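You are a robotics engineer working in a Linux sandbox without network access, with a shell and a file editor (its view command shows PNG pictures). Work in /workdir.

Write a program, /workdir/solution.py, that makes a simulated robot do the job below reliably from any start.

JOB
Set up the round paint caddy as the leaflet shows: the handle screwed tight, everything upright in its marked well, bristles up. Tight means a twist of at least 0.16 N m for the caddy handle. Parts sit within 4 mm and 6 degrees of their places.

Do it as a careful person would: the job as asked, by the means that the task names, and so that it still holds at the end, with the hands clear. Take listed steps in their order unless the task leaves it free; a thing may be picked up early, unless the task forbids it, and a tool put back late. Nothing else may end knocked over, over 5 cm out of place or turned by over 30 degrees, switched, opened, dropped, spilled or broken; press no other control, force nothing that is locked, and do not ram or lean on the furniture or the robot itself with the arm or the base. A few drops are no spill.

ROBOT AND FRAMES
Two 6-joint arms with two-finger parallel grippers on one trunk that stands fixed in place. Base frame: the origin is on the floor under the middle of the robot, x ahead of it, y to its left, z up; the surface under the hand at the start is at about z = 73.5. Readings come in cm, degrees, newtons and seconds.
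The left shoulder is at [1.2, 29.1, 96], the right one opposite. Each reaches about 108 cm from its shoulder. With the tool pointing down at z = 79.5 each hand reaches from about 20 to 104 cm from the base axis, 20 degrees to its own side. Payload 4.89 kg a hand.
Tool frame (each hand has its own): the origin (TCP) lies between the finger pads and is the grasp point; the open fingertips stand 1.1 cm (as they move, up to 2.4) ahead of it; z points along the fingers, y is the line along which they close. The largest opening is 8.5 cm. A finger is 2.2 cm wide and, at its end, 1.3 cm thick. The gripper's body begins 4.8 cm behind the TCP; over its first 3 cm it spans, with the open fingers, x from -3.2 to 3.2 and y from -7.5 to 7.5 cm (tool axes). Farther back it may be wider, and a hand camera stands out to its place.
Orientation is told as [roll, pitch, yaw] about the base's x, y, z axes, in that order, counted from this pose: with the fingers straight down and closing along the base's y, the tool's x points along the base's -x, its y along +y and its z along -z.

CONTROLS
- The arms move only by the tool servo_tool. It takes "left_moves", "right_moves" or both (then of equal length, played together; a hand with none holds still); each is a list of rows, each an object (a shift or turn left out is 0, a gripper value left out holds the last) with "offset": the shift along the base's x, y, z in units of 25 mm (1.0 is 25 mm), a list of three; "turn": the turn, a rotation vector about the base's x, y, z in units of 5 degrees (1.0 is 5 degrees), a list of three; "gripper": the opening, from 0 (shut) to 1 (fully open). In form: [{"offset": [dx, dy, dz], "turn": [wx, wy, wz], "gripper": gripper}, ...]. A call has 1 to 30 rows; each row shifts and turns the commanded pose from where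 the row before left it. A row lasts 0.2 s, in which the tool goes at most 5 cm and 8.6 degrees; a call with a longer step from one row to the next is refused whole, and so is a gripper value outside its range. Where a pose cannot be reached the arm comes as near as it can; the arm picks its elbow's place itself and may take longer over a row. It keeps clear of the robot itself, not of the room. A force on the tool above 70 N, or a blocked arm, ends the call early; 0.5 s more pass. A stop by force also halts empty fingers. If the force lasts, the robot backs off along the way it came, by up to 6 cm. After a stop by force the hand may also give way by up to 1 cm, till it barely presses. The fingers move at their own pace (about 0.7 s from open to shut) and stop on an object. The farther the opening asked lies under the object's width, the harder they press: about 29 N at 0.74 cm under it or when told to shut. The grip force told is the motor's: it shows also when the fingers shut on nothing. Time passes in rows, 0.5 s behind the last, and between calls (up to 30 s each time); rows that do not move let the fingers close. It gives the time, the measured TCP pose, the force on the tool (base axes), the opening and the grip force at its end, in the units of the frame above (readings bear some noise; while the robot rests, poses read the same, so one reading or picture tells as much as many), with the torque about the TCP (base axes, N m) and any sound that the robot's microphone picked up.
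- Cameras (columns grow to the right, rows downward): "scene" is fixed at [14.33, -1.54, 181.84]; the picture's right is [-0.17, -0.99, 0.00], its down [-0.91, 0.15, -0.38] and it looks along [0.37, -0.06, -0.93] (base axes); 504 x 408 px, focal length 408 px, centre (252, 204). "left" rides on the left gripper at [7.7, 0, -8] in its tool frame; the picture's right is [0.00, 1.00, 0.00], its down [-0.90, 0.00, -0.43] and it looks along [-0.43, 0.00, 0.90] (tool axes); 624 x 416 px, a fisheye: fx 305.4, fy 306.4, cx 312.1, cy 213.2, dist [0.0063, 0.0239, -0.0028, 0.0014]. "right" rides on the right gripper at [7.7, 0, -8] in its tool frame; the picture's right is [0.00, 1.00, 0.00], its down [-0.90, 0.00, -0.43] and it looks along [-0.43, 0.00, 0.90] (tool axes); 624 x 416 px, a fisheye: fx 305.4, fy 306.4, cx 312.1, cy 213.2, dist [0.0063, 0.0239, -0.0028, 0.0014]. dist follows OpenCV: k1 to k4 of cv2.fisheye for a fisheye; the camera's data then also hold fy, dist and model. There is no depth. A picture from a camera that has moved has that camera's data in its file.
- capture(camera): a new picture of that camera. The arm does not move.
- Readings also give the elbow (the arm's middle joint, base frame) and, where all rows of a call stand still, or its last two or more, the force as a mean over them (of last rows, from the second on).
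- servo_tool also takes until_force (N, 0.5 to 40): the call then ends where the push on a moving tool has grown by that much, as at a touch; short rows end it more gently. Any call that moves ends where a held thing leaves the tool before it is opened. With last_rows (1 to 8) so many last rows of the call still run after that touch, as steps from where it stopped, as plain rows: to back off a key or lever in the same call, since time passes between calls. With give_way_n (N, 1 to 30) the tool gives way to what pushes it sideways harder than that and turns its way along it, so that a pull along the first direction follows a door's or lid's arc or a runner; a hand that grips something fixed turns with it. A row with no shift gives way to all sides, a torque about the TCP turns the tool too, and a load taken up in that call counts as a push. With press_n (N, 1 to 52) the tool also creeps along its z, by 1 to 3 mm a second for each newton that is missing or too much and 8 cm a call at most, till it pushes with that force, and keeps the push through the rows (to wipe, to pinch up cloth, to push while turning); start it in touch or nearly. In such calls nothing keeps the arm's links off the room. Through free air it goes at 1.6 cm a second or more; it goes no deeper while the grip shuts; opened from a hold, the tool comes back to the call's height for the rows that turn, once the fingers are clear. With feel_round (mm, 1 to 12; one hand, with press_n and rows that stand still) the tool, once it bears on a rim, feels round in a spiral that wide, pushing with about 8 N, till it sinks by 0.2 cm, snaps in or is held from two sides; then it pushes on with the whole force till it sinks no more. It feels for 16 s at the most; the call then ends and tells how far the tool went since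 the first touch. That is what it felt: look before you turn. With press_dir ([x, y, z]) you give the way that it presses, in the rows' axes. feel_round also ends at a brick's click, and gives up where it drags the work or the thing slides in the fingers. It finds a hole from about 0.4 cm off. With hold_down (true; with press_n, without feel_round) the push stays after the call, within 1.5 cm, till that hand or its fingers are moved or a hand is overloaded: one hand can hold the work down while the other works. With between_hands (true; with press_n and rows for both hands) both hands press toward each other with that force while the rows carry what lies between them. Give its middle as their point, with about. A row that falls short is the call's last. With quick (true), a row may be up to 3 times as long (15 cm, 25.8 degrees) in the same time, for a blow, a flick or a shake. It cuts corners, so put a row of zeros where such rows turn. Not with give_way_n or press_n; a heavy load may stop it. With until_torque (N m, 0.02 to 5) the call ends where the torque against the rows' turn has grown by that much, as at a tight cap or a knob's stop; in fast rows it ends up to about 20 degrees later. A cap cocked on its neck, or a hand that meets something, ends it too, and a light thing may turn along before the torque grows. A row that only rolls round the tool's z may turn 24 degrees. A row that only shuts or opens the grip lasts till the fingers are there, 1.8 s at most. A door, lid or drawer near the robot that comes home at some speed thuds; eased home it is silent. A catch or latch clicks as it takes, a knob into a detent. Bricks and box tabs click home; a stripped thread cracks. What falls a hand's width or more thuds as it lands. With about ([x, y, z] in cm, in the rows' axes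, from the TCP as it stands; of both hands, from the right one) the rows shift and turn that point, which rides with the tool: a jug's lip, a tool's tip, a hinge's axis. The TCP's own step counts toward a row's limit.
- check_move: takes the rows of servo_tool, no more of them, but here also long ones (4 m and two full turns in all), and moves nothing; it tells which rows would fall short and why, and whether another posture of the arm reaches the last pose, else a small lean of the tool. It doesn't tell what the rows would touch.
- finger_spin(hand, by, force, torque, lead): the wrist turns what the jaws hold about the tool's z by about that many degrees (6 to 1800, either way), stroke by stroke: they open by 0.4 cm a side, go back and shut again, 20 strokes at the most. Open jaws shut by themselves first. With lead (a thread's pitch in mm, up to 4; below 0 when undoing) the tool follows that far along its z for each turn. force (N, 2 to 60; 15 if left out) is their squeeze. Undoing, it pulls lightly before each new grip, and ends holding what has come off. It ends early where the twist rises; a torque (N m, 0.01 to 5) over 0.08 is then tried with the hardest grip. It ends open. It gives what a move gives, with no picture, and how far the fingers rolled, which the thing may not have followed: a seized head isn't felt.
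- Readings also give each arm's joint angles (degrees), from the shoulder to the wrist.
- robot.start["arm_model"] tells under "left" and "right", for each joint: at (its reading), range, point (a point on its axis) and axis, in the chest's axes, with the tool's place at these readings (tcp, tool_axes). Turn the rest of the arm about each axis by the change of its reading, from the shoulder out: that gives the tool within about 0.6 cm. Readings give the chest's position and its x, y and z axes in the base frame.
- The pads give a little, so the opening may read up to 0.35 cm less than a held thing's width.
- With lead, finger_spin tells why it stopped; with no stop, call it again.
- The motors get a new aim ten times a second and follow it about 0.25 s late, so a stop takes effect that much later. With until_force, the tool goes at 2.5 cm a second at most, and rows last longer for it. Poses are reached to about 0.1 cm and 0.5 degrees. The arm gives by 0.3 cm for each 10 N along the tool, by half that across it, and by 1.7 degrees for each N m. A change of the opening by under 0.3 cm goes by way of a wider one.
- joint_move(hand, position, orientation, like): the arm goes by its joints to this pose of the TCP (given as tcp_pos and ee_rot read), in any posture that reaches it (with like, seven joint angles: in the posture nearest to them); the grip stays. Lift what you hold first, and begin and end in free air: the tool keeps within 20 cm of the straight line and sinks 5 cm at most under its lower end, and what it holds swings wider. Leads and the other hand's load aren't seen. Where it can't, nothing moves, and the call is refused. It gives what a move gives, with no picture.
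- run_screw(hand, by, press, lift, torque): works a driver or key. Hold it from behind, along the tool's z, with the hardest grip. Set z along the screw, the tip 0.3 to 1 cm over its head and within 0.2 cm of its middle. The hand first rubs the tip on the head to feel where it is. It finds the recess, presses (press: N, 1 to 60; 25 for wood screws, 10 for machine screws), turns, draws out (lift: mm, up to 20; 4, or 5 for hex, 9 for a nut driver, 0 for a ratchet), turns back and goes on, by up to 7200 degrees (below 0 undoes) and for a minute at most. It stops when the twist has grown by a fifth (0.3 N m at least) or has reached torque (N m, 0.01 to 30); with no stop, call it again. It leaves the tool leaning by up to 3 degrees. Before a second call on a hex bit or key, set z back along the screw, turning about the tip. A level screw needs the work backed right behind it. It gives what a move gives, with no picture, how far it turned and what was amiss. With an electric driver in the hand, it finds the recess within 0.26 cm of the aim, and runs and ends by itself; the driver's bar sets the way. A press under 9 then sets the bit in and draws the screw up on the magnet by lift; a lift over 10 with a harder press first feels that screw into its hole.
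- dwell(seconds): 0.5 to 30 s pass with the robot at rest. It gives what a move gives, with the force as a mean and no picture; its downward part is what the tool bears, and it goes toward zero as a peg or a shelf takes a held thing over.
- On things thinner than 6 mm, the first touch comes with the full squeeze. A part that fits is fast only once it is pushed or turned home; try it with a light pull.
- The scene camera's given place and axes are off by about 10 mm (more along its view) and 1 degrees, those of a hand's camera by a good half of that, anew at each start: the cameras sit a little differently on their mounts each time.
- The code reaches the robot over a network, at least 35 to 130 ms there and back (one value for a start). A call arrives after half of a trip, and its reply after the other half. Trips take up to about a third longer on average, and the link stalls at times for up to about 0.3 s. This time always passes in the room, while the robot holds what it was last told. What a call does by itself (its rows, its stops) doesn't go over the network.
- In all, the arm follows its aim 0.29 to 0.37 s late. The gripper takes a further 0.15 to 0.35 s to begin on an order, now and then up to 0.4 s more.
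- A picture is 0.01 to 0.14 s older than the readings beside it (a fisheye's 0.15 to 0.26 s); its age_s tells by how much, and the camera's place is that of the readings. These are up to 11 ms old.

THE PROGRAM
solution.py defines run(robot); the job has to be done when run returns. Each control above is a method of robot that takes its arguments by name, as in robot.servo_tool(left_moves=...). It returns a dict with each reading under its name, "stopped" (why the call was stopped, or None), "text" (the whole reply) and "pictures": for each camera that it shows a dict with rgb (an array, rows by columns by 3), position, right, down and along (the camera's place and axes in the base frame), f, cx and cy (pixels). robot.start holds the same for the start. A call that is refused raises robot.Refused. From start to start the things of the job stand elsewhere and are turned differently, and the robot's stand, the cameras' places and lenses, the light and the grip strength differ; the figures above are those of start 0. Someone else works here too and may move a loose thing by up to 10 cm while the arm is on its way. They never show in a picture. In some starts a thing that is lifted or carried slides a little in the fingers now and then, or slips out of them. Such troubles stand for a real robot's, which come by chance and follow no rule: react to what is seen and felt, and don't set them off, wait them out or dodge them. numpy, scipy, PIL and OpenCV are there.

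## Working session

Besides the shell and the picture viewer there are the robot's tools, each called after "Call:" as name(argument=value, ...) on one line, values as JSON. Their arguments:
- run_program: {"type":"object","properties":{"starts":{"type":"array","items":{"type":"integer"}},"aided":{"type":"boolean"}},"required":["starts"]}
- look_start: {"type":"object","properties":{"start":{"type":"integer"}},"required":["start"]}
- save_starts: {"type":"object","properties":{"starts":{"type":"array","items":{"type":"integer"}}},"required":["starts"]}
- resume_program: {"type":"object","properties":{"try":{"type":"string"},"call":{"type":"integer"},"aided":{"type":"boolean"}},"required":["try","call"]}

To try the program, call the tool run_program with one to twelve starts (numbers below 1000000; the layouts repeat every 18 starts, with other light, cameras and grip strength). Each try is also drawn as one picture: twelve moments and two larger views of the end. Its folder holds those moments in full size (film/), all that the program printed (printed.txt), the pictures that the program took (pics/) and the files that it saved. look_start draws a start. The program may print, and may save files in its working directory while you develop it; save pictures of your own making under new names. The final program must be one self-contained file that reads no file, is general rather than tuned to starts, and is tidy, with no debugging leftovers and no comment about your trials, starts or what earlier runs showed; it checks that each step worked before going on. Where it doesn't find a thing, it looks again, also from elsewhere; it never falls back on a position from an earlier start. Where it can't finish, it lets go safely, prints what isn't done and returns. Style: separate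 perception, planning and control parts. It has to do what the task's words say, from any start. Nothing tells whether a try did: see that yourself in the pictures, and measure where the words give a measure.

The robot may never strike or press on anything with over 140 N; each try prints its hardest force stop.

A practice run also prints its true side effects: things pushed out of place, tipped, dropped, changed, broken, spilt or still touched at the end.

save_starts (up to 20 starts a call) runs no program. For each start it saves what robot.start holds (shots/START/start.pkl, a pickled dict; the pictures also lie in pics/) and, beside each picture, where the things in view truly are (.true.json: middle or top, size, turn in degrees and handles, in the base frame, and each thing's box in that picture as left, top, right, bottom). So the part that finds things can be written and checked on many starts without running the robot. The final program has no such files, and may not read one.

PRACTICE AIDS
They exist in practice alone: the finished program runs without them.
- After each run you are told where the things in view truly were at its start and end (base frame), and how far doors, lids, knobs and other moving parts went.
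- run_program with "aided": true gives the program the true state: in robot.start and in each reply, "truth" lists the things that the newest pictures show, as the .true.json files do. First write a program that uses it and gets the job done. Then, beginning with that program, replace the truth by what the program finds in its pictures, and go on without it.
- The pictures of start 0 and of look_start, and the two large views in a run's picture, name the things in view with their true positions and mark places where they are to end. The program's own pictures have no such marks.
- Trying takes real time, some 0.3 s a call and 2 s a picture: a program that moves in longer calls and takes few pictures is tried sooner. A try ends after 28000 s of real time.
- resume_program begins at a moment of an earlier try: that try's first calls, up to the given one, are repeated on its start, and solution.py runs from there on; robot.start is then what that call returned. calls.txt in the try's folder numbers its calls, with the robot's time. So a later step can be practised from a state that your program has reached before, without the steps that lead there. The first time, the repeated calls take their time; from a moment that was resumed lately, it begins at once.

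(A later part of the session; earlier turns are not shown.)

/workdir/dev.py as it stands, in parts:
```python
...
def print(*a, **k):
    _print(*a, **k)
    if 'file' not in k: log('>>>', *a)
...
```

View /workdir/runs/027_start300/film.png

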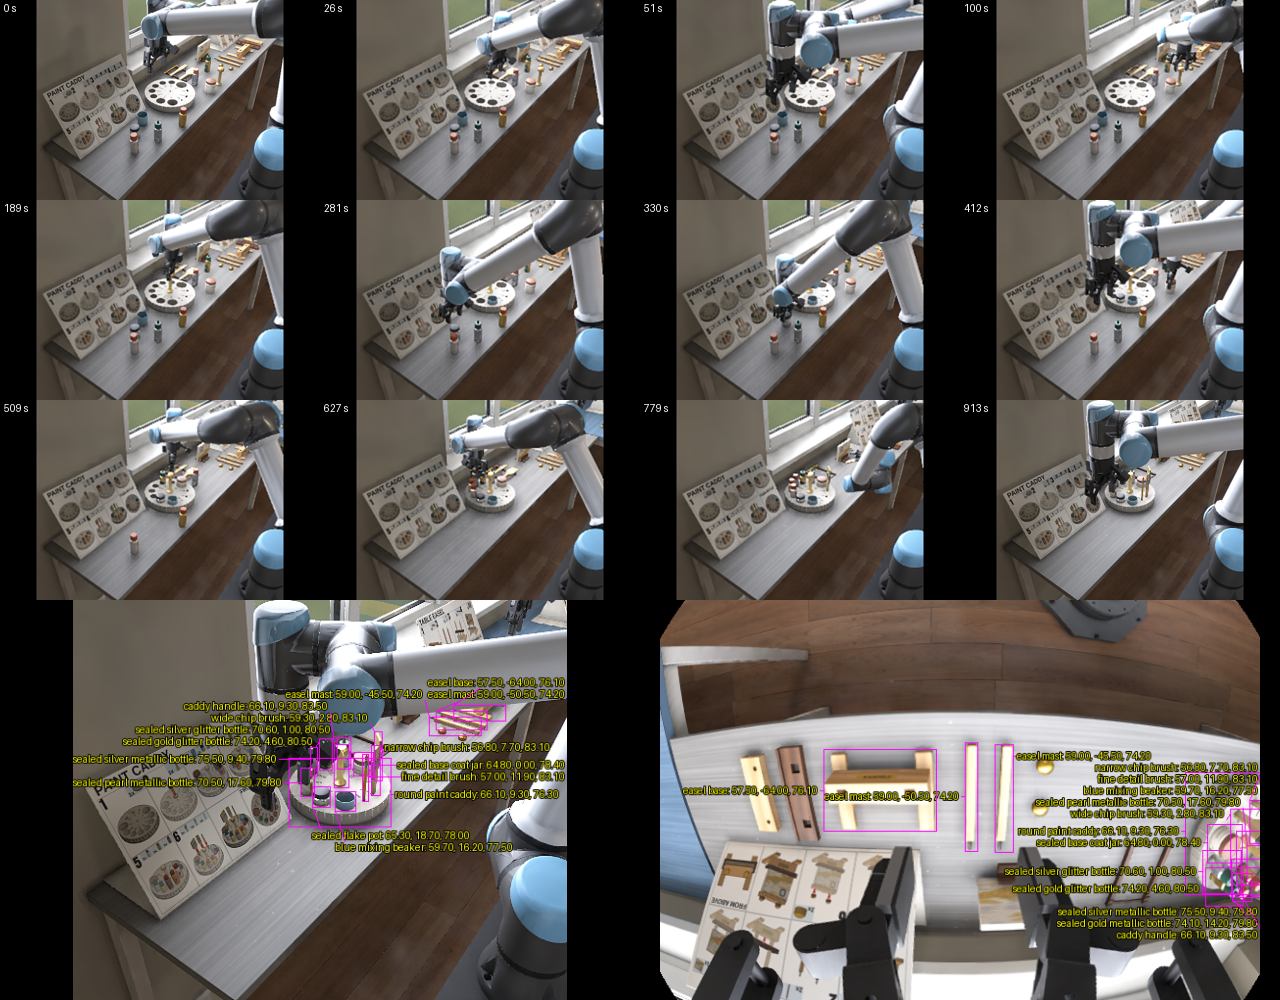

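```bash
cd /workdir && cat > endchk.py <<'E'
import re, sys, numpy as np
W={'base coat jar':(172,78.4),'silver glitter':(208,80.5),'gold glitter':(239,80.5),'silver metallic':(270,79.8),'gold metallic':(301,79.8),'pearl metallic':(332,79.8),'flake pot':(5,78.0),'mixing beaker':(42,77.5),'fine detail':(74,83.1),'narrow chip':(99,83.1),'wide chip':(133,83.1),'caddy handle':(None,83.5)}
for line in open(sys.argv[1]):
    if not line.strip(): continue
    tag,rest=line.split(':',1)
    it={n.strip():(np.array(eval(p)),float(t)) for n,p,t in re.findall(r'([a-z ]+) middle (\[[^\]]+\]), turned (-?[\d.]+)',rest)}
    c,yaw=it['round paint caddy']; errs={}
    for k,(a,z) in W.items():
        p=[v for n,v in it.items() if k in n][0][0]
        e=c[:2] if a is None else c[:2]+9.4*np.array([np.cos(np.radians(yaw+a)),np.sin(np.radians(yaw+a))])
        errs[k]=np.linalg.norm(np.r_[p[:2]-e,p[2]-z])
    w=max(errs,key=errs.get); print(tag,'worst %.2f cm (%s)'%(errs[w],w),' '.join('%.2f'%v for v in errs.values()))
E
cat > /tmp/e27.txt <<'E'
300: round paint caddy middle [66.1, 9.3, 76.3], turned 91.0 degrees; sealed base coat jar middle [64.8, 0.0, 78.4], turned -71.0 degrees; sealed silver glitter bottle middle [70.6, 1.0, 80.5], turned 85.0 degrees; sealed gold glitter bottle middle [74.2, 4.6, 80.5], turned -159.0 degrees; sealed silver metallic bottle middle [75.5, 9.4, 79.8], turned -2.0 degrees; sealed gold metallic bottle middle [74.1, 14.2, 79.8], turned 126.0 degrees; sealed pearl metallic bottle middle [70.5, 17.6, 79.8], turned -77.0 degrees; sealed flake pot middle [65.3, 18.7, 78.0], turned -166.0 degrees; blue mixing beaker middle [59.7, 16.2, 77.5], turned -36.0 degrees; fine detail brush middle [57.0, 11.9, 83.1], turned -134.0 degrees; narrow chip brush middle [56.8,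 7.7, 83.1], turned -80.0 degrees; wide chip brush middle [59.3, 2.8, 83.1], turned 133.0 degrees; caddy handle middle [66.1, 9.3, 83.5], turned -28.0 degrees
301: round paint caddy middle [75.6, -4.8, 76.3], turned -93.0 degrees; sealed base coat jar middle [77.4, 4.5, 78.4], turned -139.0 degrees; sealed silver glitter bottle middle [71.7, 3.8, 80.5], turned 9.0 degrees; sealed gold glitter bottle middle [67.8, 0.6, 80.5], turned 169.0 degrees; sealed silver metallic bottle middle [66.1, -4.3, 79.8], turned -149.0 degrees; sealed gold metallic bottle middle [67.3, -9.2, 79.8], turned 63.0 degrees; sealed pearl metallic bottle middle [70.8, -12.8, 79.8], turned -45.0 degrees; sealed flake pot middle [75.9, -14.1, 78.0], turned 159.0 degrees; blue mixing beaker middle [81.5, -12.0, 77.5], turned -179.0 degrees; fine detail brush middle [84.5, -7.7, 83.1], turned 131.0 degrees; narrow chip brush middle [85.0, -3.7, 83.1], turned 96.0 degrees; wide chip brush middle [82.8, 1.2, 83.1], turned 130.0 degrees; caddy handle middle [75.6, -4.8, 83.5], turned 48.0 degrees
302: round paint caddy middle [73.1, -0.7, 76.3], turned -92.0 degrees; sealed base coat jar middle [74.6, 8.5, 78.4], turned -88.0 degrees; sealed silver glitter bottle middle [69.0, 7.8, 80.5], turned 144.0 degrees; sealed gold glitter bottle middle [65.1, 4.4, 80.5], turned 33.0 degrees; sealed silver metallic bottle middle [63.7, -0.5, 79.8], turned 80.0 degrees; sealed gold metallic bottle middle [64.8, -5.3, 79.8], turned 104.0 degrees; sealed pearl metallic bottle middle [68.5, -8.9, 79.8], turned -124.0 degrees; sealed flake pot middle [73.6, -10.1, 78.0], turned 9.0 degrees; blue mixing beaker middle [79.2, -7.9, 77.5], turned -81.0 degrees; fine detail brush middle [82.0, -3.6, 83.1], turned 42.0 degrees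; narrow chip brush middle [82.4, 0.4, 83.1], turned 97.0 degrees; wide chip brush middle [80.1, 5.5, 83.1], turned 131.0 degrees; caddy handle middle [73.1, -0.7, 83.5], turned 114.0 degrees
303: round paint caddy middle [78.5, -6.0, 76.3], turned -90.0 degrees; sealed base coat jar middle [79.8, 3.4, 78.4], turned 176.0 degrees; sealed silver glitter bottle middle [74.1, 2.4, 80.5], turned -154.0 degrees; sealed gold glitter bottle middle [70.5, -1.1, 80.5], turned -111.0 degrees; sealed silver metallic bottle middle [69.1, -5.9, 79.8], turned 40.0 degrees; sealed gold metallic bottle middle [70.5, -10.8, 79.8], turned 145.0 degrees; sealed pearl metallic bottle middle [74.1, -14.3, 79.8], turned -133.0 degrees; sealed flake pot middle [79.3, -15.3, 78.0], turned -87.0 degrees; blue mixing beaker middle [84.8, -12.9, 77.5], turned -91.0 degrees; fine detail brush middle [87.5, -8.6, 83.1], turned 61.0 degrees; narrow chip brush middle [87.8, -4.5, 83.1], turned 99.0 degrees; wide chip brush middle [85.4, 0.5, 83.1], turned 133.0 degrees; caddy handle middle [78.5, -6.0, 83.5], turned -61.0 degrees
304: round paint caddy middle [62.1, 3.8, 76.3], turned -92.0 degrees; sealed base coat jar middle [63.9, 12.9, 78.4], turned 127.0 degrees; sealed silver glitter bottle middle [58.2, 12.2, 80.5], turned -67.0 degrees; sealed gold glitter bottle middle [54.2, 8.9, 80.5], turned -150.0 degrees; sealed silver metallic bottle middle [52.7, 4.1, 79.8], turned 94.0 degrees; sealed gold metallic bottle middle [53.9, -0.6, 79.8], turned -101.0 degrees; sealed pearl metallic bottle middle [57.3, -4.3, 79.8], turned -122.0 degrees; sealed flake pot middle [62.7, -5.6, 78.0], turned 124.0 degrees; blue mixing beaker middle [68.1, -3.4, 77.5], turned 3.0 degrees; fine detail brush middle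 [71.1, 0.7, 83.1], turned 83.0 degrees; narrow chip brush middle [71.5, 4.9, 83.1], turned 97.0 degrees; wide chip brush middle [69.2, 9.9, 83.1], turned -49.0 degrees; caddy handle middle [62.1, 3.8, 83.5], turned -84.0 degrees
305: round paint caddy middle [73.5, -11.0, 76.3], turned -90.0 degrees; sealed base coat jar middle [74.7, -1.6, 78.4], turned -17.0 degrees; sealed silver glitter bottle middle [69.1, -2.6, 80.5], turned 148.0 degrees; sealed gold glitter bottle middle [65.4, -6.1, 80.5], turned 104.0 degrees; sealed silver metallic bottle middle [64.0, -10.9, 79.8], turned -99.0 degrees; sealed gold metallic bottle middle [65.4, -15.7, 79.8], turned 113.0 degrees; sealed pearl metallic bottle middle [69.0, -19.3, 79.8], turned -119.0 degrees; sealed flake pot middle [74.2, -20.3, 78.0], turned -70.0 degrees; blue mixing beaker middle [79.7, -17.9, 77.5], turned 177.0 degrees; fine detail brush middle [82.5, -13.6, 83.1], turned -1.0 degrees; narrow chip brush middle [82.8, -9.5, 83.1], turned 99.0 degrees; wide chip brush middle [80.4, -4.6, 83.1], turned 133.0 degrees; caddy handle middle [73.5, -11.0, 83.5], turned -65.0 degrees
E
python3 endchk.py /tmp/e27.txt; ls runs/027_start304/pics | tail -8; ls runs/027_start304/pics | wc -l; cat off.py | head -60
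```

```text
300 worst 0.19 cm (flake pot) 0.16 0.10 0.04 0.06 0.09 0.15 0.19 0.03 0.17 0.05 0.05 0.00
301 worst 0.16 cm (fine detail) 0.07 0.11 0.14 0.11 0.01 0.07 0.10 0.11 0.16 0.13 0.04 0.00
302 worst 0.14 cm (base coat jar) 0.14 0.06 0.12 0.13 0.09 0.12 0.02 0.06 0.04 0.05 0.10 0.00
303 worst 0.10 cm (silver glitter) 0.09 0.10 0.08 0.10 0.07 0.01 0.07 0.09 0.04 0.03 0.09 0.00
304 worst 0.23 cm (base coat jar) 0.23 0.23 0.03 0.03 0.16 0.11 0.11 0.04 0.20 0.08 0.07 0.00
305 worst 0.15 cm (gold metallic) 0.14 0.10 0.07 0.14 0.15 0.09 0.14 0.12 0.04 0.03 0.03 0.00
595_left.json
595_left.png
598_left.json
598_left.png
601_left.json
601_left.png
604_left.json
604_left.png
246
"""offline helpers"""
import glob,pickle,lay,vz,sys
src=''.join(open(f).read() for f in sorted(glob.glob('/workdir/src/p[0-2]*.py')))
exec(compile(src,'src','exec'))
np.set_printoptions(precision=2, suppress=True, linewidth=160)
def load(run):
    d=pickle.load(open(run+'/log.pkl','rb')); V=[]
    for v in d['views']:
        m=d['mounts'][v['hand']] if 'mounts' in d else v['mount']
        w=View(v['picture'],v['hand'],Pose(*v['tool']),v['opening'],m); w.tag=v['tag']; w.gain=v['gain']; w.extra=v.get('extra'); V.append(w)
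    d['V']=V; d['start']=int(run.split('start')[1].strip('/')); d['T']=lay.things(d['start']%18)
    if 'caddy' in d: d['caddy']=Pose(*d['caddy'])
    return d
def true_pose(T,part):
    t=next(t for k,t in T.items() if all(w in k for w in part.name.split()))
    if part.is_brush:
        a=heading(t['yaw']-90); return Pose(np.array(t['centre'])-8.4*a,axes_from(a,np.cross(a,Z)))
    return Pose(t['centre'][:2]+[TABLE_Z])
def crop(view,c,size,res=0.05,up=Z):
    cam=view.camera().place; n=unit(cam-c); u=unit(np.cross(up,n)); w=np.cross(u,n)
    a,b=np.meshgrid(np.arange(-size[0]/2,size[0]/2,res),np.arange(-size[1]/2,size[1]/2,res))
    m=view.project(c+a[...,None]*u+b[...,None]*w).astype(np.float32)
    return cv2.remap(view.rgb.astype(np.uint8),m[...,0],m[...,1],cv2.INTER_CUBIC)
SURV=sorted(glob.glob('/workdir/runs/010_*'))+['/workdir/runs/009_start1']
def prep(d):
    d['corner'],d['contrast']=find_corner([v for v in d['V'][:7]],d['caddy'])
    pts=table_points(d['corner'],d['caddy'],1.5); bl=[rod(d['caddy'].place,d['caddy'].place-4.4*Z,13.2)]
    for v in d['V']:
        c=table_colour(v,pts,bl)
        last=c if c is not None else last; v.balance(last)
    d['P']={p:true_pose(d['T'],p) for p in PARTS}
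    return d
def blockers_of(d,but=None):
    return [rod(d['caddy'].place,d['caddy'].place-4.4*Z,13.2)]+[s.moved(P) for p,P in d['P'].items() if p is not but for s in p.solids()]
CORN={}
def true_scene(L):
    T=lay.things(L); c=T['round paint caddy']; caddy=caddy_pose(*c['centre'][:2],c['yaw'])
    corner=Pose(pickle.load(open('/workdir/corners.pkl','rb'))[L])
    sc=Scene(corner,caddy)
    for p in PARTS: sc.note(p,true_pose(T,p))
    sc.note_rest(); return sc
BYNAME={p.name:p for p in PARTS}
class Run:
    """runs >= 012: R=Run('runs/012_start0'); R.view(i), R.scene(i), R.file(i), R.hold(i,hand)"""
    def __init__(s,run):
        s.d=pickle.load(open(run+'/log.pkl','rb')); s.F=[f for f in sorted(glob.glob(run+'/pics/*.png'),key=lambda f:int(f.split('/')[-1].split('_')[0])) if '/000_' not in f]; s.V=s.d['views']
    def file(s,i): return s.F[i]
    def view(s,i):
        v=s.V[i]; pic=dict(v['picture'],rgb=cv2.imread(s.F[i])[...,::-1].copy()); o=Pose(*v['other'][0])
        w=View(pic,v['hand'],Pose(*v['tool']),v['opening'],s.d['mounts'][v['hand']],[q.moved(o) for q in hand_solids(v['other'][1])]); w.gain=v['gain']; w.index=i; return w
    def scene(s,i):
        e=s.V[i]['scene']; sc=Scene(Pose(*e['corner']),Pose(*e['caddy'])); sc.loose={BYNAME[k]:Pose(*q) for k,q in e['loose'].items()}
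        sc.seated={BYNAME[k] for k in e['seated']}; sc.missing={BYNAME[k] for k in e['missing']}; sc.rails=[Solid(Pose(*a),b) for a,b in e['rails']]; return sc
    def hold(s,i,hand):
        n,h,t=s.V[i]['holds'][hand]; t=Pose(*t); return Hold(hand,BYNAME[n],t@Pose(*h),t)
```

Call:
run_program(starts=[306,307,308,309,310,311])

```text
start 306: the program ran to its end; ended at 1167 s after 593 calls; force stops 0; side effects: none; picture: runs/028_start306/film.png
truly, at the start (base frame, cm): round paint caddy middle [58.5, -6.0, 76.3], turned -90.0 degrees; sealed base coat jar middle [43.1, -26.6, 77.2], turned 142.0 degrees; sealed silver glitter bottle middle [52.8, 27.6, 79.3], turned -42.0 degrees; sealed gold glitter bottle middle [50.8, -46.4, 79.3], turned 131.0 degrees; sealed silver metallic bottle middle [50.5, -24.3, 78.6], turned -87.0 degrees; sealed gold metallic bottle middle [53.1, 11.4, 78.6], turned 113.0 degrees; sealed pearl metallic bottle middle [51.5, 18.2, 78.6], turned 6.0 degrees; sealed flake pot middle [49.0, 40.1, 76.8], turned -11.0 degrees; blue mixing beaker middle [44.5, 18.8, 76.3], turned -174.0 degrees; fine detail brush middle [72.1, -29.3, 75.1], turned 10.0 degrees; narrow chip brush middle [67.7, -30.1, 75.1], turned 10.0 degrees; wide chip brush middle [61.0, -31.3, 75.1], turned 10.0 degrees; caddy handle middle [61.5, -44.3, 79.1], turned -122.0 degrees; little moon picture middle [69.5, -56.5, 79.8], turned -90.0 degrees; brass knob middle [55.0, -54.5, 74.4], turned 90.0 degrees; picture holder middle [69.5, -56.5, 75.0], turned -90.0 degrees
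truly, at the end (base frame, cm): round paint caddy middle [58.5, -6.0, 76.3], turned -90.0 degrees; sealed base coat jar middle [59.7, 3.3, 78.4], turned 134.0 degrees; sealed silver glitter bottle middle [54.1, 2.4, 80.5], turned -59.0 degrees; sealed gold glitter bottle middle [50.4, -1.1, 80.5], turned -170.0 degrees; sealed silver metallic bottle middle [49.2, -6.0, 79.8], turned -133.0 degrees; sealed gold metallic bottle middle [50.4, -10.8, 79.8], turned 100.0 degrees; sealed pearl metallic bottle middle [54.1, -14.4, 79.8], turned -52.0 degrees; sealed flake pot middle [59.3, -15.3, 78.0], turned -36.0 degrees; blue mixing beaker middle [64.8, -12.9, 77.5], turned 169.0 degrees; fine detail brush middle [67.5, -8.6, 83.1], turned -92.0 degrees; narrow chip brush middle [67.8, -4.5, 83.1], turned -81.0 degrees; wide chip brush middle [65.4, 0.4, 83.1], turned -47.0 degrees; caddy handle middle [58.5, -6.0, 83.5], turned -88.0 degrees; brass knob middle [48.0, -54.5, 74.4], turned 90.0 degrees; brass knob middle [55.0, -54.5, 74.4], turned 90.0 degrees; easel mast middle [54.0, -60.5, 74.2], turned -90.0 degrees
Trying again: the wide brush is no longer where it was.
Trying again: the wide brush is no longer where it was.
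The caddy is set up.

start 307: the program ran to its end; ended at 850 s after 423 calls; force stops 0; side effects: none; picture: runs/028_start307/film.png
truly, at the start (base frame, cm): round paint caddy middle [70.0, 10.1, 76.3], turned -92.0 degrees; sealed base coat jar middle [57.9, -11.2, 77.2], turned 10.0 degrees; sealed silver glitter bottle middle [57.5, 33.5, 79.3], turned 127.0 degrees; sealed gold glitter bottle middle [59.0, -21.6, 79.3], turned -149.0 degrees; sealed silver metallic bottle middle [65.4, -31.7, 78.6], turned 179.0 degrees; sealed gold metallic bottle middle [65.0, 47.3, 78.6], turned 63.0 degrees; sealed pearl metallic bottle middle [57.5, 41.2, 78.6], turned -107.0 degrees; sealed flake pot middle [68.6, 32.1, 76.8], turned -98.0 degrees; blue mixing beaker middle [65.3, 57.5, 76.3], turned -167.0 degrees; fine detail brush middle [85.6, -14.6, 75.1], turned -2.0 degrees; narrow chip brush middle [81.1, -14.4, 75.1], turned -2.0 degrees; wide chip brush middle [74.3, -14.1, 75.1], turned -2.0 degrees; caddy handle middle [64.8, -14.9, 79.1], turned 82.0 degrees; brass knob middle [58.0, -39.5, 74.4], turned 90.0 degrees; brass knob middle [65.0, -39.5, 74.4], turned 90.0 degrees; little moon picture middle [79.5, -41.5, 79.8], turned -90.0 degrees
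truly, at the end (base frame, cm): round paint caddy middle [70.0, 10.1, 76.3], turned -92.0 degrees; sealed base coat jar middle [71.7, 19.4, 78.4], turned 60.0 degrees; sealed silver glitter bottle middle [65.9, 18.6, 80.5], turned 107.0 degrees; sealed gold glitter bottle middle [62.2, 15.3, 80.5], turned -122.0 degrees; sealed silver metallic bottle middle [60.6, 10.4, 79.8], turned -93.0 degrees; sealed gold metallic bottle middle [61.8, 5.7, 79.8], turned 17.0 degrees; sealed pearl metallic bottle middle [65.2, 2.1, 79.8], turned -121.0 degrees; sealed flake pot middle [70.5, 0.8, 78.0], turned -111.0 degrees; blue mixing beaker middle [76.0, 2.9, 77.5], turned 159.0 degrees; fine detail brush middle [79.0, 7.2, 83.1], turned -126.0 degrees; narrow chip brush middle [79.4, 11.3, 83.1], turned 97.0 degrees; wide chip brush middle [77.1, 16.2, 83.1], turned 130.0 degrees; caddy handle middle [70.0, 10.1, 83.5], turned 103.0 degrees; easel base middle [62.5, -64.0, 76.1], turned -90.0 degrees; easel mast middle [64.0, -50.5, 74.2], turned -90.0 degrees; brass knob middle [58.0, -39.5, 74.4], turned 90.0 degrees
The caddy is set up.

start 308: the program ran to its end; ended at 971 s after 488 calls; force stops 0; side effects: none; picture: runs/028_start308/film.png
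truly, at the start (base frame, cm): round paint caddy middle [72.1, -0.2, 76.3], turned -87.0 degrees; sealed base coat jar middle [61.2, -19.3, 77.2], turned 74.0 degrees; sealed silver glitter bottle middle [66.8, 45.0, 79.3], turned -136.0 degrees; sealed gold glitter bottle middle [72.0, -36.7, 79.3], turned -108.0 degrees; sealed silver metallic bottle middle [71.2, -24.0, 78.6], turned 123.0 degrees; sealed gold metallic bottle middle [66.2, 21.2, 78.6], turned 80.0 degrees; sealed pearl metallic bottle middle [62.9, 27.3, 78.6], turned -119.0 degrees; sealed flake pot middle [74.1, 18.8, 76.8], turned 21.0 degrees; blue mixing beaker middle [66.6, 35.0, 76.3], turned 132.0 degrees; fine detail brush middle [91.3, -24.1, 75.1], turned 6.0 degrees; narrow chip brush middle [86.9, -24.6, 75.1], turned 6.0 degrees; wide chip brush middle [80.1, -25.3, 75.1], turned 6.0 degrees; caddy handle middle [65.5, -41.1, 79.1], turned 89.0 degrees; brass knob middle [63.0, -49.5, 74.4], turned 90.0 degrees; brass knob middle [70.0, -49.5, 74.4], turned 90.0 degrees; easel mast middle [69.0, -55.5, 74.2], turned -90.0 degrees
truly, at the end (base frame, cm): round paint caddy middle [72.1, -0.2, 76.3], turned -87.0 degrees; sealed base coat jar middle [72.9, 9.2, 78.4], turned 84.0 degrees; sealed silver glitter bottle middle [67.2, 7.8, 80.5], turned -120.0 degrees; sealed gold glitter bottle middle [63.9, 4.2, 80.5], turned -75.0 degrees; sealed silver metallic bottle middle [62.7, -0.7, 79.8], turned -144.0 degrees; sealed gold metallic bottle middle [64.3, -5.6, 79.8], turned 55.0 degrees; sealed pearl metallic bottle middle [68.1, -8.9, 79.8], turned -97.0 degrees; sealed flake pot middle [73.4, -9.6, 78.0], turned 23.0 degrees; blue mixing beaker middle [78.7, -6.9, 77.5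], turned 113.0 degrees; fine detail brush middle [81.3, -2.4, 83.1], turned 47.0 degrees; narrow chip brush middle [81.2, 1.7, 83.1], turned 102.0 degrees; wide chip brush middle [78.5, 6.5, 83.1], turned 136.0 degrees; caddy handle middle [72.1, -0.2, 83.5], turned 126.0 degrees; brass knob middle [63.0, -49.5, 74.4], turned 90.0 degrees; easel mast middle [69.0, -55.5, 74.2], turned -90.0 degrees; easel mast middle [69.0, -60.5, 74.2], turned -90.0 degrees
The caddy is set up.

start 309: the program ran to its end; ended at 883 s after 443 calls; force stops 0; side effects: none; picture: runs/028_start309/film.png
truly, at the start (base frame, cm): round paint caddy middle [74.0, 0.4, 76.3], turned -94.0 degrees; sealed base coat jar middle [67.5, -40.6, 77.2], turned -164.0 degrees; sealed silver glitter bottle middle [74.8, 42.8, 79.3], turned 55.0 degrees; sealed gold glitter bottle middle [72.0, -21.8, 79.3], turned -58.0 degrees; sealed silver metallic bottle middle [60.2, -26.1, 78.6], turned 84.0 degrees; sealed gold metallic bottle middle [67.2, 37.6, 78.6], turned 159.0 degrees; sealed pearl metallic bottle middle [60.0, 31.5, 78.6], turned -46.0 degrees; sealed flake pot middle [61.8, 21.5, 76.8], turned -106.0 degrees; blue mixing beaker middle [72.0, 26.4, 76.3], turned 69.0 degrees; fine detail brush middle [92.3, -23.9, 75.1], turned 13.0 degrees; narrow chip brush middle [87.9, -25.0, 75.1], turned 13.0 degrees; wide chip brush middle [81.3, -26.5, 75.1], turned 13.0 degrees; caddy handle middle [61.1, -18.7, 79.1], turned -76.0 degrees; leaflet middle [88.9, 37.0, 86.8], turned -90.0 degrees; brass knob middle [63.0, -49.5, 74.4], turned 90.0 degrees; brass knob middle [70.0, -49.5, 74.4], turned 90.0 degrees
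truly, at the end (base frame, cm): round paint caddy middle [74.0, 0.5, 76.3], turned -94.0 degrees; sealed base coat jar middle [75.9, 9.7, 78.4], turned -118.0 degrees; sealed silver glitter bottle middle [70.2, 9.0, 80.5], turned 67.0 degrees; sealed gold glitter bottle middle [66.3, 5.9, 80.5], turned -34.0 degrees; sealed silver metallic bottle middle [64.6, 1.1, 79.8], turned 168.0 degrees; sealed gold metallic bottle middle [65.7, -3.9, 79.8], turned 111.0 degrees; sealed pearl metallic bottle middle [69.0, -7.5, 79.8], turned -47.0 degrees; sealed flake pot middle [74.2, -8.9, 78.0], turned -151.0 degrees; blue mixing beaker middle [79.8, -6.9, 77.5], turned 48.0 degrees; fine detail brush middle [82.9, -2.8, 83.1], turned 175.0 degrees; narrow chip brush middle [83.5, 1.3, 83.1], turned 95.0 degrees; wide chip brush middle [81.3, 6.5, 83.1], turned 129.0 degrees; caddy handle middle [74.0, 0.5, 83.5], turned -58.0 degrees; brass knob middle [63.0, -49.5, 74.4], turned 90.0 degrees; easel mast middle [69.0, -55.5, 74.2], turned -90.0 degrees; easel mast middle [69.0, -60.5, 74.2], turned -90.0 degrees
The caddy is set up.

start 310: the program ran to its end; ended at 980 s after 482 calls; force stops 0; side effects: none; picture: runs/028_start310/film.png
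truly, at the start (base frame, cm): round paint caddy middle [82.1, -8.9, 76.3], turned -90.0 degrees; sealed base coat jar middle [68.2, -32.7, 77.2], turned -75.0 degrees; sealed silver glitter bottle middle [75.9, 8.7, 79.3], turned 50.0 degrees; sealed gold glitter bottle middle [65.0, -49.6, 79.3], turned -100.0 degrees; sealed silver metallic bottle middle [66.9, -41.7, 78.6], turned -12.0 degrees; sealed gold metallic bottle middle [76.7, 28.2, 78.6], turned 88.0 degrees; sealed pearl metallic bottle middle [78.1, 19.3, 78.6], turned -156.0 degrees; sealed flake pot middle [69.4, 28.9, 76.8], turned -94.0 degrees; blue mixing beaker middle [68.9, 16.0, 76.3], turned 98.0 degrees; fine detail brush middle [95.2, -41.4, 75.1], turned -17.0 degrees; narrow chip brush middle [90.9, -40.1, 75.1], turned -17.0 degrees; wide chip brush middle [84.4, -38.0, 75.1], turned -17.0 degrees; caddy handle middle [75.5, -30.0, 79.1], turned -82.0 degrees; leaflet middle [94.0, 27.6, 86.8], turned -91.0 degrees
truly, at the end (base frame, cm): round paint caddy middle [82.1, -8.9, 76.3], turned -90.0 degrees; sealed base coat jar middle [83.3, 0.5, 78.4], turned -53.0 degrees; sealed silver glitter bottle middle [77.6, -0.5, 80.5], turned 93.0 degrees; sealed gold glitter bottle middle [74.1, -4.0, 80.5], turned -41.0 degrees; sealed silver metallic bottle middle [72.7, -8.9, 79.8], turned 93.0 degrees; sealed gold metallic bottle middle [73.9, -13.8, 79.8], turned 59.0 degrees; sealed pearl metallic bottle middle [77.6, -17.2, 79.8], turned -168.0 degrees; sealed flake pot middle [82.9, -18.2, 78.0], turned -119.0 degrees; blue mixing beaker middle [88.4, -15.8, 77.5], turned 82.0 degrees; fine detail brush middle [95.2, -41.4, 75.1], turned -17.0 degrees; narrow chip brush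 middle [90.9, -40.1, 75.1], turned -17.0 degrees; wide chip brush middle [88.9, -2.5, 83.1], turned 133.0 degrees; caddy handle middle [82.1, -8.9, 83.5], turned -61.0 degrees; brass knob middle [68.0, -59.5, 74.4], turned 90.0 degrees; brass knob middle [75.0, -59.5, 74.4], turned 90.0 degrees; easel mast middle [74.0, -65.5, 74.2], turned -90.0 degrees
Trying again: no hand can take the narrow brush where it is.
Trying again: no hand can take the narrow brush where it is.
Trying again: no hand can take the narrow brush where it is.
Trying again: no hand can take the narrow brush where it is.
Trying again: no hand can take the narrow brush where it is.
Trying again: no hand can take the narrow brush where it is.
Trying again: no hand can take the narrow brush where it is.
Trying again: no hand can take the narrow brush where it is.
Trying again: no hand can take the narrow brush where it is.
Trying again: no hand can take the narrow brush where it is.
Trying again: no hand can take the narrow brush where it is.
Trying again: no hand can take the narrow brush where it is.
Giving up: the narrow brush cannot be put in its place.
Not done: narrow brush, fine brush.

start 311: the program ran to its end; ended at 999 s after 494 calls; force stops 0; side effects: none; picture: runs/028_start311/film.png
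truly, at the start (base frame, cm): round paint caddy middle [68.5, -1.0, 76.3], turned -90.0 degrees; sealed base coat jar middle [58.3, -23.1, 77.2], turned 4.0 degrees; sealed silver glitter bottle middle [60.4, 40.3, 79.3], turned 162.0 degrees; sealed gold glitter bottle middle [54.3, -40.5, 79.3], turned 7.0 degrees; sealed silver metallic bottle middle [56.0, -33.3, 78.6], turned 133.0 degrees; sealed gold metallic bottle middle [60.0, 29.7, 78.6], turned -43.0 degrees; sealed pearl metallic bottle middle [53.3, 23.9, 78.6], turned 113.0 degrees; sealed flake pot middle [61.8, 18.0, 76.8], turned 165.0 degrees; blue mixing beaker middle [68.5, 38.5, 76.3], turned 129.0 degrees; fine detail brush middle [83.9, -24.4, 75.1], turned 5.0 degrees; narrow chip brush middle [79.4, -24.8, 75.1], turned 5.0 degrees; wide chip brush middle [72.7, -25.3, 75.1], turned 5.0 degrees; caddy handle middle [80.1, -37.4, 79.1], turned -85.0 degrees; brass knob middle [58.0, -49.5, 74.4], turned 90.0 degrees; brass knob middle [65.0, -49.5, 74.4], turned 90.0 degrees; easel mast middle [64.0, -55.5, 74.2], turned -90.0 degrees
truly, at the end (base frame, cm): round paint caddy middle [68.5, -1.0, 76.3], turned -90.0 degrees; sealed base coat jar middle [69.8, 8.3, 78.4], turned 28.0 degrees; sealed silver glitter bottle middle [64.1, 7.4, 80.5], turned 176.0 degrees; sealed gold glitter bottle middle [60.5, 3.9, 80.5], turned 6.0 degrees; sealed silver metallic bottle middle [59.1, -0.9, 79.8], turned -136.0 degrees; sealed gold metallic bottle middle [60.5, -5.9, 79.8], turned -73.0 degrees; sealed pearl metallic bottle middle [64.1, -9.3, 79.8], turned 84.0 degrees; sealed flake pot middle [69.4, -10.3, 78.0], turned 139.0 degrees; blue mixing beaker middle [74.6, -7.9, 77.5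], turned 111.0 degrees; fine detail brush middle [77.6, -3.5, 83.1], turned 77.0 degrees; narrow chip brush middle [77.8, 0.5, 83.1], turned -81.0 degrees; wide chip brush middle [75.4, 5.5, 83.1], turned -47.0 degrees; caddy handle middle [68.5, -1.0, 83.5], turned -75.0 degrees; brass knob middle [58.0, -49.5, 74.4], turned 90.0 degrees; easel mast middle [64.0, -55.5, 74.2], turned -90.0 degrees; brass knob middle [65.0, -49.5, 74.4], turned 90.0 degrees
The caddy is set up.
```

View /workdir/runs/028_start310/film.png

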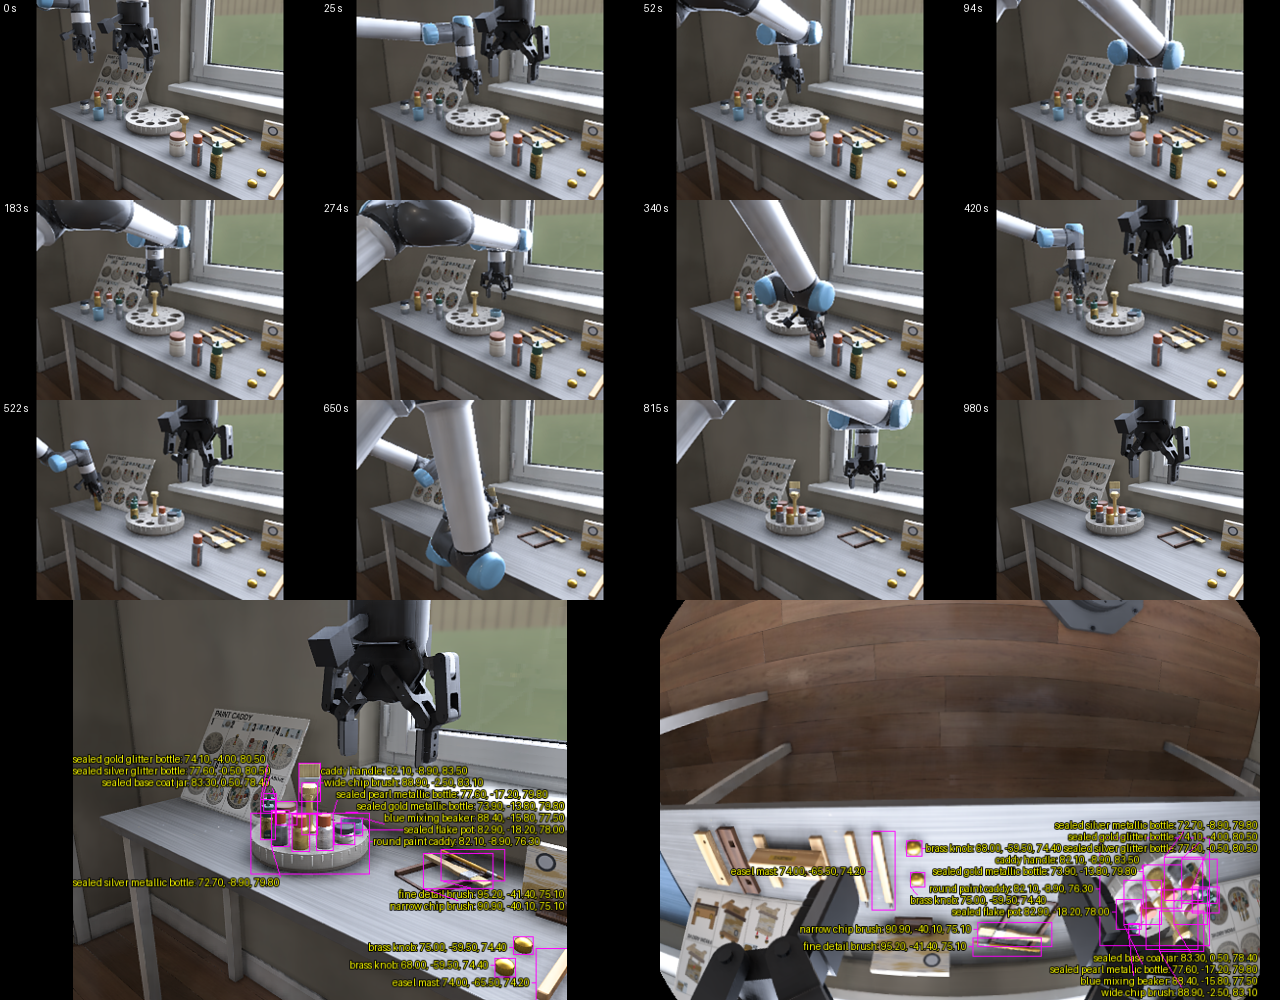

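```bash
cd /workdir && cat dev.py; cat tp.py | head -60; cat mc.py | head -60; ls runs | grep -E "start(4|112|184|202|22|310)$"
```

```text
import resource, pickle, sys, time, traceback
np.set_printoptions(precision=2, suppress=True, linewidth=200)
LOG = open('log.txt', 'w'); VIEWS = []; STATE = {'n': 0}
def log(*a):
    print(f"[{STATE['n']}]", *a, file=LOG); LOG.flush()
def pk(p): return None if p is None else (p.place, p.axes)
def truth_of(part):
    return next((t for t in STATE.get('truth', []) if all(w in t['name'] for w in part.name.split())), None)
def tr(part):
    t = truth_of(part); return '' if not t else f"TRUE {t['centre']} tilt {t['tilt']} yaw {t['yaw']}"
def rd(arm):
    return f"{arm.hand[0]} {arm.tool.place} {arm.reading('ee_rot')} F{arm.reading('wrist_force')} o{arm.opening}"
def wrap(owner, name, after=None, before=None):
    f = getattr(owner, name) if not isinstance(owner, dict) else owner[name]
    def g(*a, **k):
        if before: before(*a, **k)
        r = f(*a, **k)
        if after: after(r, *a, **k)
        return r
    owner.__setitem__(name, g) if isinstance(owner, dict) else setattr(owner, name, g)
G = globals()
def _call(r, body, control, **k):
    STATE['n'] += 1; STATE['body'] = body
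    if body.state['clock'] > STATE.get('t0', 0) + STATE.get('limit', 2400): raise SystemError('too long')
    if 'truth' in body.state: STATE['truth'] = body.state['truth']
    snd = [l for l in body.state['text'].split('\n') if 'sound' in l.lower() or 'hear' in l.lower()]
    if r or snd or control == 'finger_spin':
        hand = k.get('hand') or ('left' if 'left_moves' in k else 'right')
        log('  stop', control, str(r)[:70], snd, rd(body.arms[hand]), {q: body.state[q] for q in body.state if 'roll' in q} if control == 'finger_spin' else '')
wrap(Body, 'call', _call)
wrap(Arm, 'play', lambda r, arm, *a, **k: r == 'the arm fell short' and log('  SHORT', rd(arm), rd(arm.body.arms[OTHER[arm.hand]]), arm.body.state['text'][:400]))
def dump(): pickle.dump(dict(mounts={h: a.mount for h, a in STATE['body'].arms.items()}, views=VIEWS), open('log.pkl', 'wb'))
def _look(view, arm):
    STATE['n'] += 1; w = STATE.get('worker'); sc = w and w.scene
    view.index = len(VIEWS); VIEWS.append(dict(tag=sys._getframe(3).f_code.co_name, n=STATE['n'], hand=view.hand, tool=pk(view.tool), opening=view.opening, gain=view.gain, truth=STATE.get('truth'),
        picture=dict(position=view.nominal.place, right=view.nominal.x, down=view.nominal.y, along=view.nominal.z, f=view.focal[0], fy=view.focal[1], cx=view.centre[0], cy=view.centre[1], dist=view.distortion),
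        holds={h: (a.hold.part.name, pk(a.hold.held), pk(a.tool)) for h, a in arm.body.arms.items() if a.hold}, other=(pk(arm.body.arms[OTHER[arm.hand]].tool), arm.body.arms[OTHER[arm.hand]].opening),
        scene=sc and dict(corner=pk(sc.corner), caddy=pk(sc.caddy), rails=[(pk(r.pose), r.half) for r in sc.rails], loose={p.name: pk(q) for p, q in sc.loose.items()}, seated=[p.name for p in sc.seated], missing=[p.name for p in sc.missing])))
    dump()
wrap(View, 'balance', lambda r, v, c: hasattr(v, 'index') and VIEWS[v.index].update(gain=v.gain))
wrap(Arm, 'look', _look)
wrap(Worker, '__init__', lambda r, w, *a: STATE.update(worker=w))
def ix(views): return 'v' + ','.join(str(v.index) for v in views)
def mid(part, pose): return pose @ (Z * part.height / 2)
wrap(G, 'plan_transfer', lambda r, sc, p: r and log('PLAN', p.name, '' if r[0].part is p else 'CLEAR ' + r[0].part.name, r[0].hand, 'lean %.0f cost %.1f' % (angle_between(r[0].held.z, -Z), r[0].cost), 'relay %s' % r[1].place if r[1] else '', 't', STATE['body'].state['clock'], 'cpu %.0f mem %d' % (time.process_time(), resource.getrusage(0).ru_maxrss / 1000), time.strftime('%H:%M')))
wrap(G, 'refit', lambda r, views, part, *a: STATE['q'].update({part: 'q %.2f' % r[1]}))
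def _recheck(r, sc, views, wanted=None):
    log(' recheck', ix(views), 'missing', [p.name for p in sc.missing], *(() if not wanted else (mid(wanted, sc.loose[wanted]), 'moved', sc.loose[wanted].place - STATE['was'], STATE['q'][wanted], tr(wanted))))
wrap(G, 'recheck', _recheck, lambda sc, views, wanted=None: STATE.update(was=wanted and sc.loose[wanted].place))
wrap(G, 'support', lambda r, views, part, pose, share, bl: STATE.setdefault('q', {}).update({part: 'sh %.2f pr %.2f' % (share, presence(views, part, pose, bl))}))
wrap(G, 'find_missing', lambda r, sc, views, *a: log(' find_missing', ix(views), 'missing', [p.name for p in sc.missing], {p.name: (mid(p, sc.loose[p]).round(1).tolist(), round(sc.loose[p].z[2], 2)) for p in STATE['miss'] if p not in sc.missing and len(STATE['miss']) < 12}), lambda sc, *a: STATE.update(miss=set(sc.missing)))
wrap(G, 'fit_caddy', lambda r, views, caddy, *a, **k: (r[1] < 0.9 or len(views) > 1 or length(r[0].place - caddy.place) > 0.15) and log(' caddy', ix(views), r[0].place[:2], '%.2f' % bearing(r[0].x), 'share %.2f' % r[1]))
def _held(r, views, part, tool, held, slack, blockers=None):
    log('  held', ix(views), slack if blockers is not None else 'LOCATE', 'foot', r[0].place, 'd', r[0].place - held.place, 'swing %.1f' % turn_vector(turn_onto(held.z, r[0].z))[1], 'share %.2f' % r[1], 'mid', mid(part, tool @ held), mid(part, tool @ r[0]), tr(part))
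wrap(Imprint, 'differs', lambda r, *a: r and log('  SLID'))
wrap(G, 'locate_held', _held)
wrap(G, 'sinkage', lambda r, v, p, pose, bl: log('  sinkage', ix([v]), r, STATE['q'][p], mid(p, pose), tr(p)))
wrap(G, 'seat_fit', lambda r, sc, views, p: log(' seat', p.name, ix(views), r and (r.place - (sc.caddy @ seat_of(p)).place, 'lean %.1f' % angle_between(r.z, Z)), STATE['q'][p], mid(p, sc.caddy @ seat_of(p)), tr(p)))
wrap(Worker, 'lower', lambda r, w, arm, seat, depth: log(' lower left %.2f' % r, 'err', arm.tool @ arm.hold.held.place - seat @ arm.hold.held.place, rd(arm)))
wrap(Worker, 'close_on', lambda r, w, arm, hold: log(' grip', rd(arm), 'width %.2f' % hold.width, 'err', hold.tool.inverse() @ arm.tool.place))
for _n in ('show_load', 'put_away', 'screw_in', 'find_caddy', 'pass_over', 'set_down', 'straighten', 'let_down'):
    wrap(Worker, _n, None, lambda *a, _n=_n: log(_n.upper()))
_print = print
def print(*a, **k):
    _print(*a, **k)
    if 'file' not in k: log('>>>', *a)
_run = run
def run(robot):
    try: _run(robot)
    except BaseException: log(traceback.format_exc()); raise
    finally:
        log('END t', STATE['body'].state['clock'], 'cpu %.0f' % time.process_time())
        dump()
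exec(open('off.py').read())
import time
from multiprocessing import Pool
def lean(h): return angle_between(h.held.z,-Z)
def f(L):
    cv2.setNumThreads(1); sc=true_scene(L); out=f'{L}:'; t=time.time()
    for p in PARTS:
        if 'B' in sys.argv and not p.is_brush or 'V' in sys.argv and p.is_brush: sc.note_seated(p); continue
        h=plan_pick(sc,p); out+=' |'+p.name[:3]
        if not h:
            r=plan_relay(sc,p)
            if not r: out+=' NONE'; sc.note_seated(p); continue
            out+=f" RELAY {r[0].hand[0]}{lean(r[0]):.0f} r{angle_between(r[0].tool.z,-Z):.0f} {r[0].cost:.1f} at {r[1].place[:2]}"; sc.note(p,r[1]); h=plan_pick(sc,p)
        if p.is_brush:
            g,k=plan_meeting(sc,h); s=seating(sc,k)
            out+=f" {h.hand[0]} r{angle_between(h.tool.z,-Z):.0f} d{(h.held@(Z*6))[2]:.2f}/{h.cost:.1f} take {lean(k):.0f}/{s.cost:.1f}"
        else:
            s=seating(sc,h); out+=f" {h.hand[0]}{lean(h):.0f}/{h.cost:.1f}/{s.cost:.1f}"
        sc.note_seated(p)
    return out+f' {time.time()-t:.0f}s'
Ls=[int(a) for a in sys.argv[1:] if a.isdigit()] or range(18)
for o in Pool(2).imap(f,Ls): print(o,flush=True)
"""planner Monte Carlo: mc.py mode n seed"""
exec(open('/workdir/off.py').read())
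import time
mode,n,seed=sys.argv[1],int(sys.argv[2]),int(sys.argv[3])
def case(k):
    rng=np.random.default_rng(k)
    while True:
        L=int(rng.integers(18)); sc=true_scene(L); i=int(rng.integers(0,9) if mode in('lie','shift') else rng.integers(9,12)); part=PARTS[i]
        for p in PARTS[:i]: sc.note_seated(p)
        m=sc.middle(part)
        if mode in('shift','bshift'):
            pose=sc.loose[part].shifted(heading(rng.uniform(0,360))*rng.uniform(3,10))
        else:
            c=m+(sc.caddy.place-m)*rng.uniform(0,1)**2+heading(rng.uniform(0,360))*rng.uniform(0,12); a=heading(rng.uniform(0,360))
            if part.is_brush: c=np.array([sc.corner.place[0]+rng.uniform(5,22),sc.caddy.place[1]+rng.choice([-1,1])*rng.uniform(14,34),0])
            c[2]=TABLE_Z+(float(part.half_depth(8.4)) if part.is_brush else part.radius)+0.02; pose=Pose(c-a*part.height/2,axes_from(a,cross(a,Z)))
        loc=sc.middle(part)*0+pose@(Z*part.height/2)-sc.corner.place
        if loc[0]>2.5 and loc[1]<-2.5 and gap(pose@surface_of(part),sc.things([part])+sc.supports()[:1]+sc.rails*(mode!='bshift'))>0: break
    sc.note(part,pose); return L,sc,part
if __name__=='__main__':
  bad=0
  for k in range(seed,seed+n):
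    L,sc,part=case(k); t=time.process_time(); steps=[]; loc=(sc.middle(part)-sc.corner.place).round(); b=round(bearing(sc.loose[part].z))
    for _ in range(6):
        r=plan_transfer(sc,part)
        if not r: steps.append('FAIL'); bad+=1; break
        pick,rest=r; steps.append(('' if pick.part is part else 'clear:'+pick.part.name+' ')+pick.hand[0]+'%.0f/%.1f'%(angle_between(pick.held.z,-Z),pick.cost))
        if not rest: break
        sc.note(pick.part,rest)
    if len(steps)>1+(mode!='shift') or steps[-1]=='FAIL' or time.process_time()-t>8 or len(sys.argv)>4: print(k,'L',L,part.name,loc[:2],b,steps,'%.0fs'%(time.process_time()-t),flush=True)
  print(mode,'bad',bad,'of',n)
010_start112
012_start4
013_start4
023_start184
024_start202
028_start310
```

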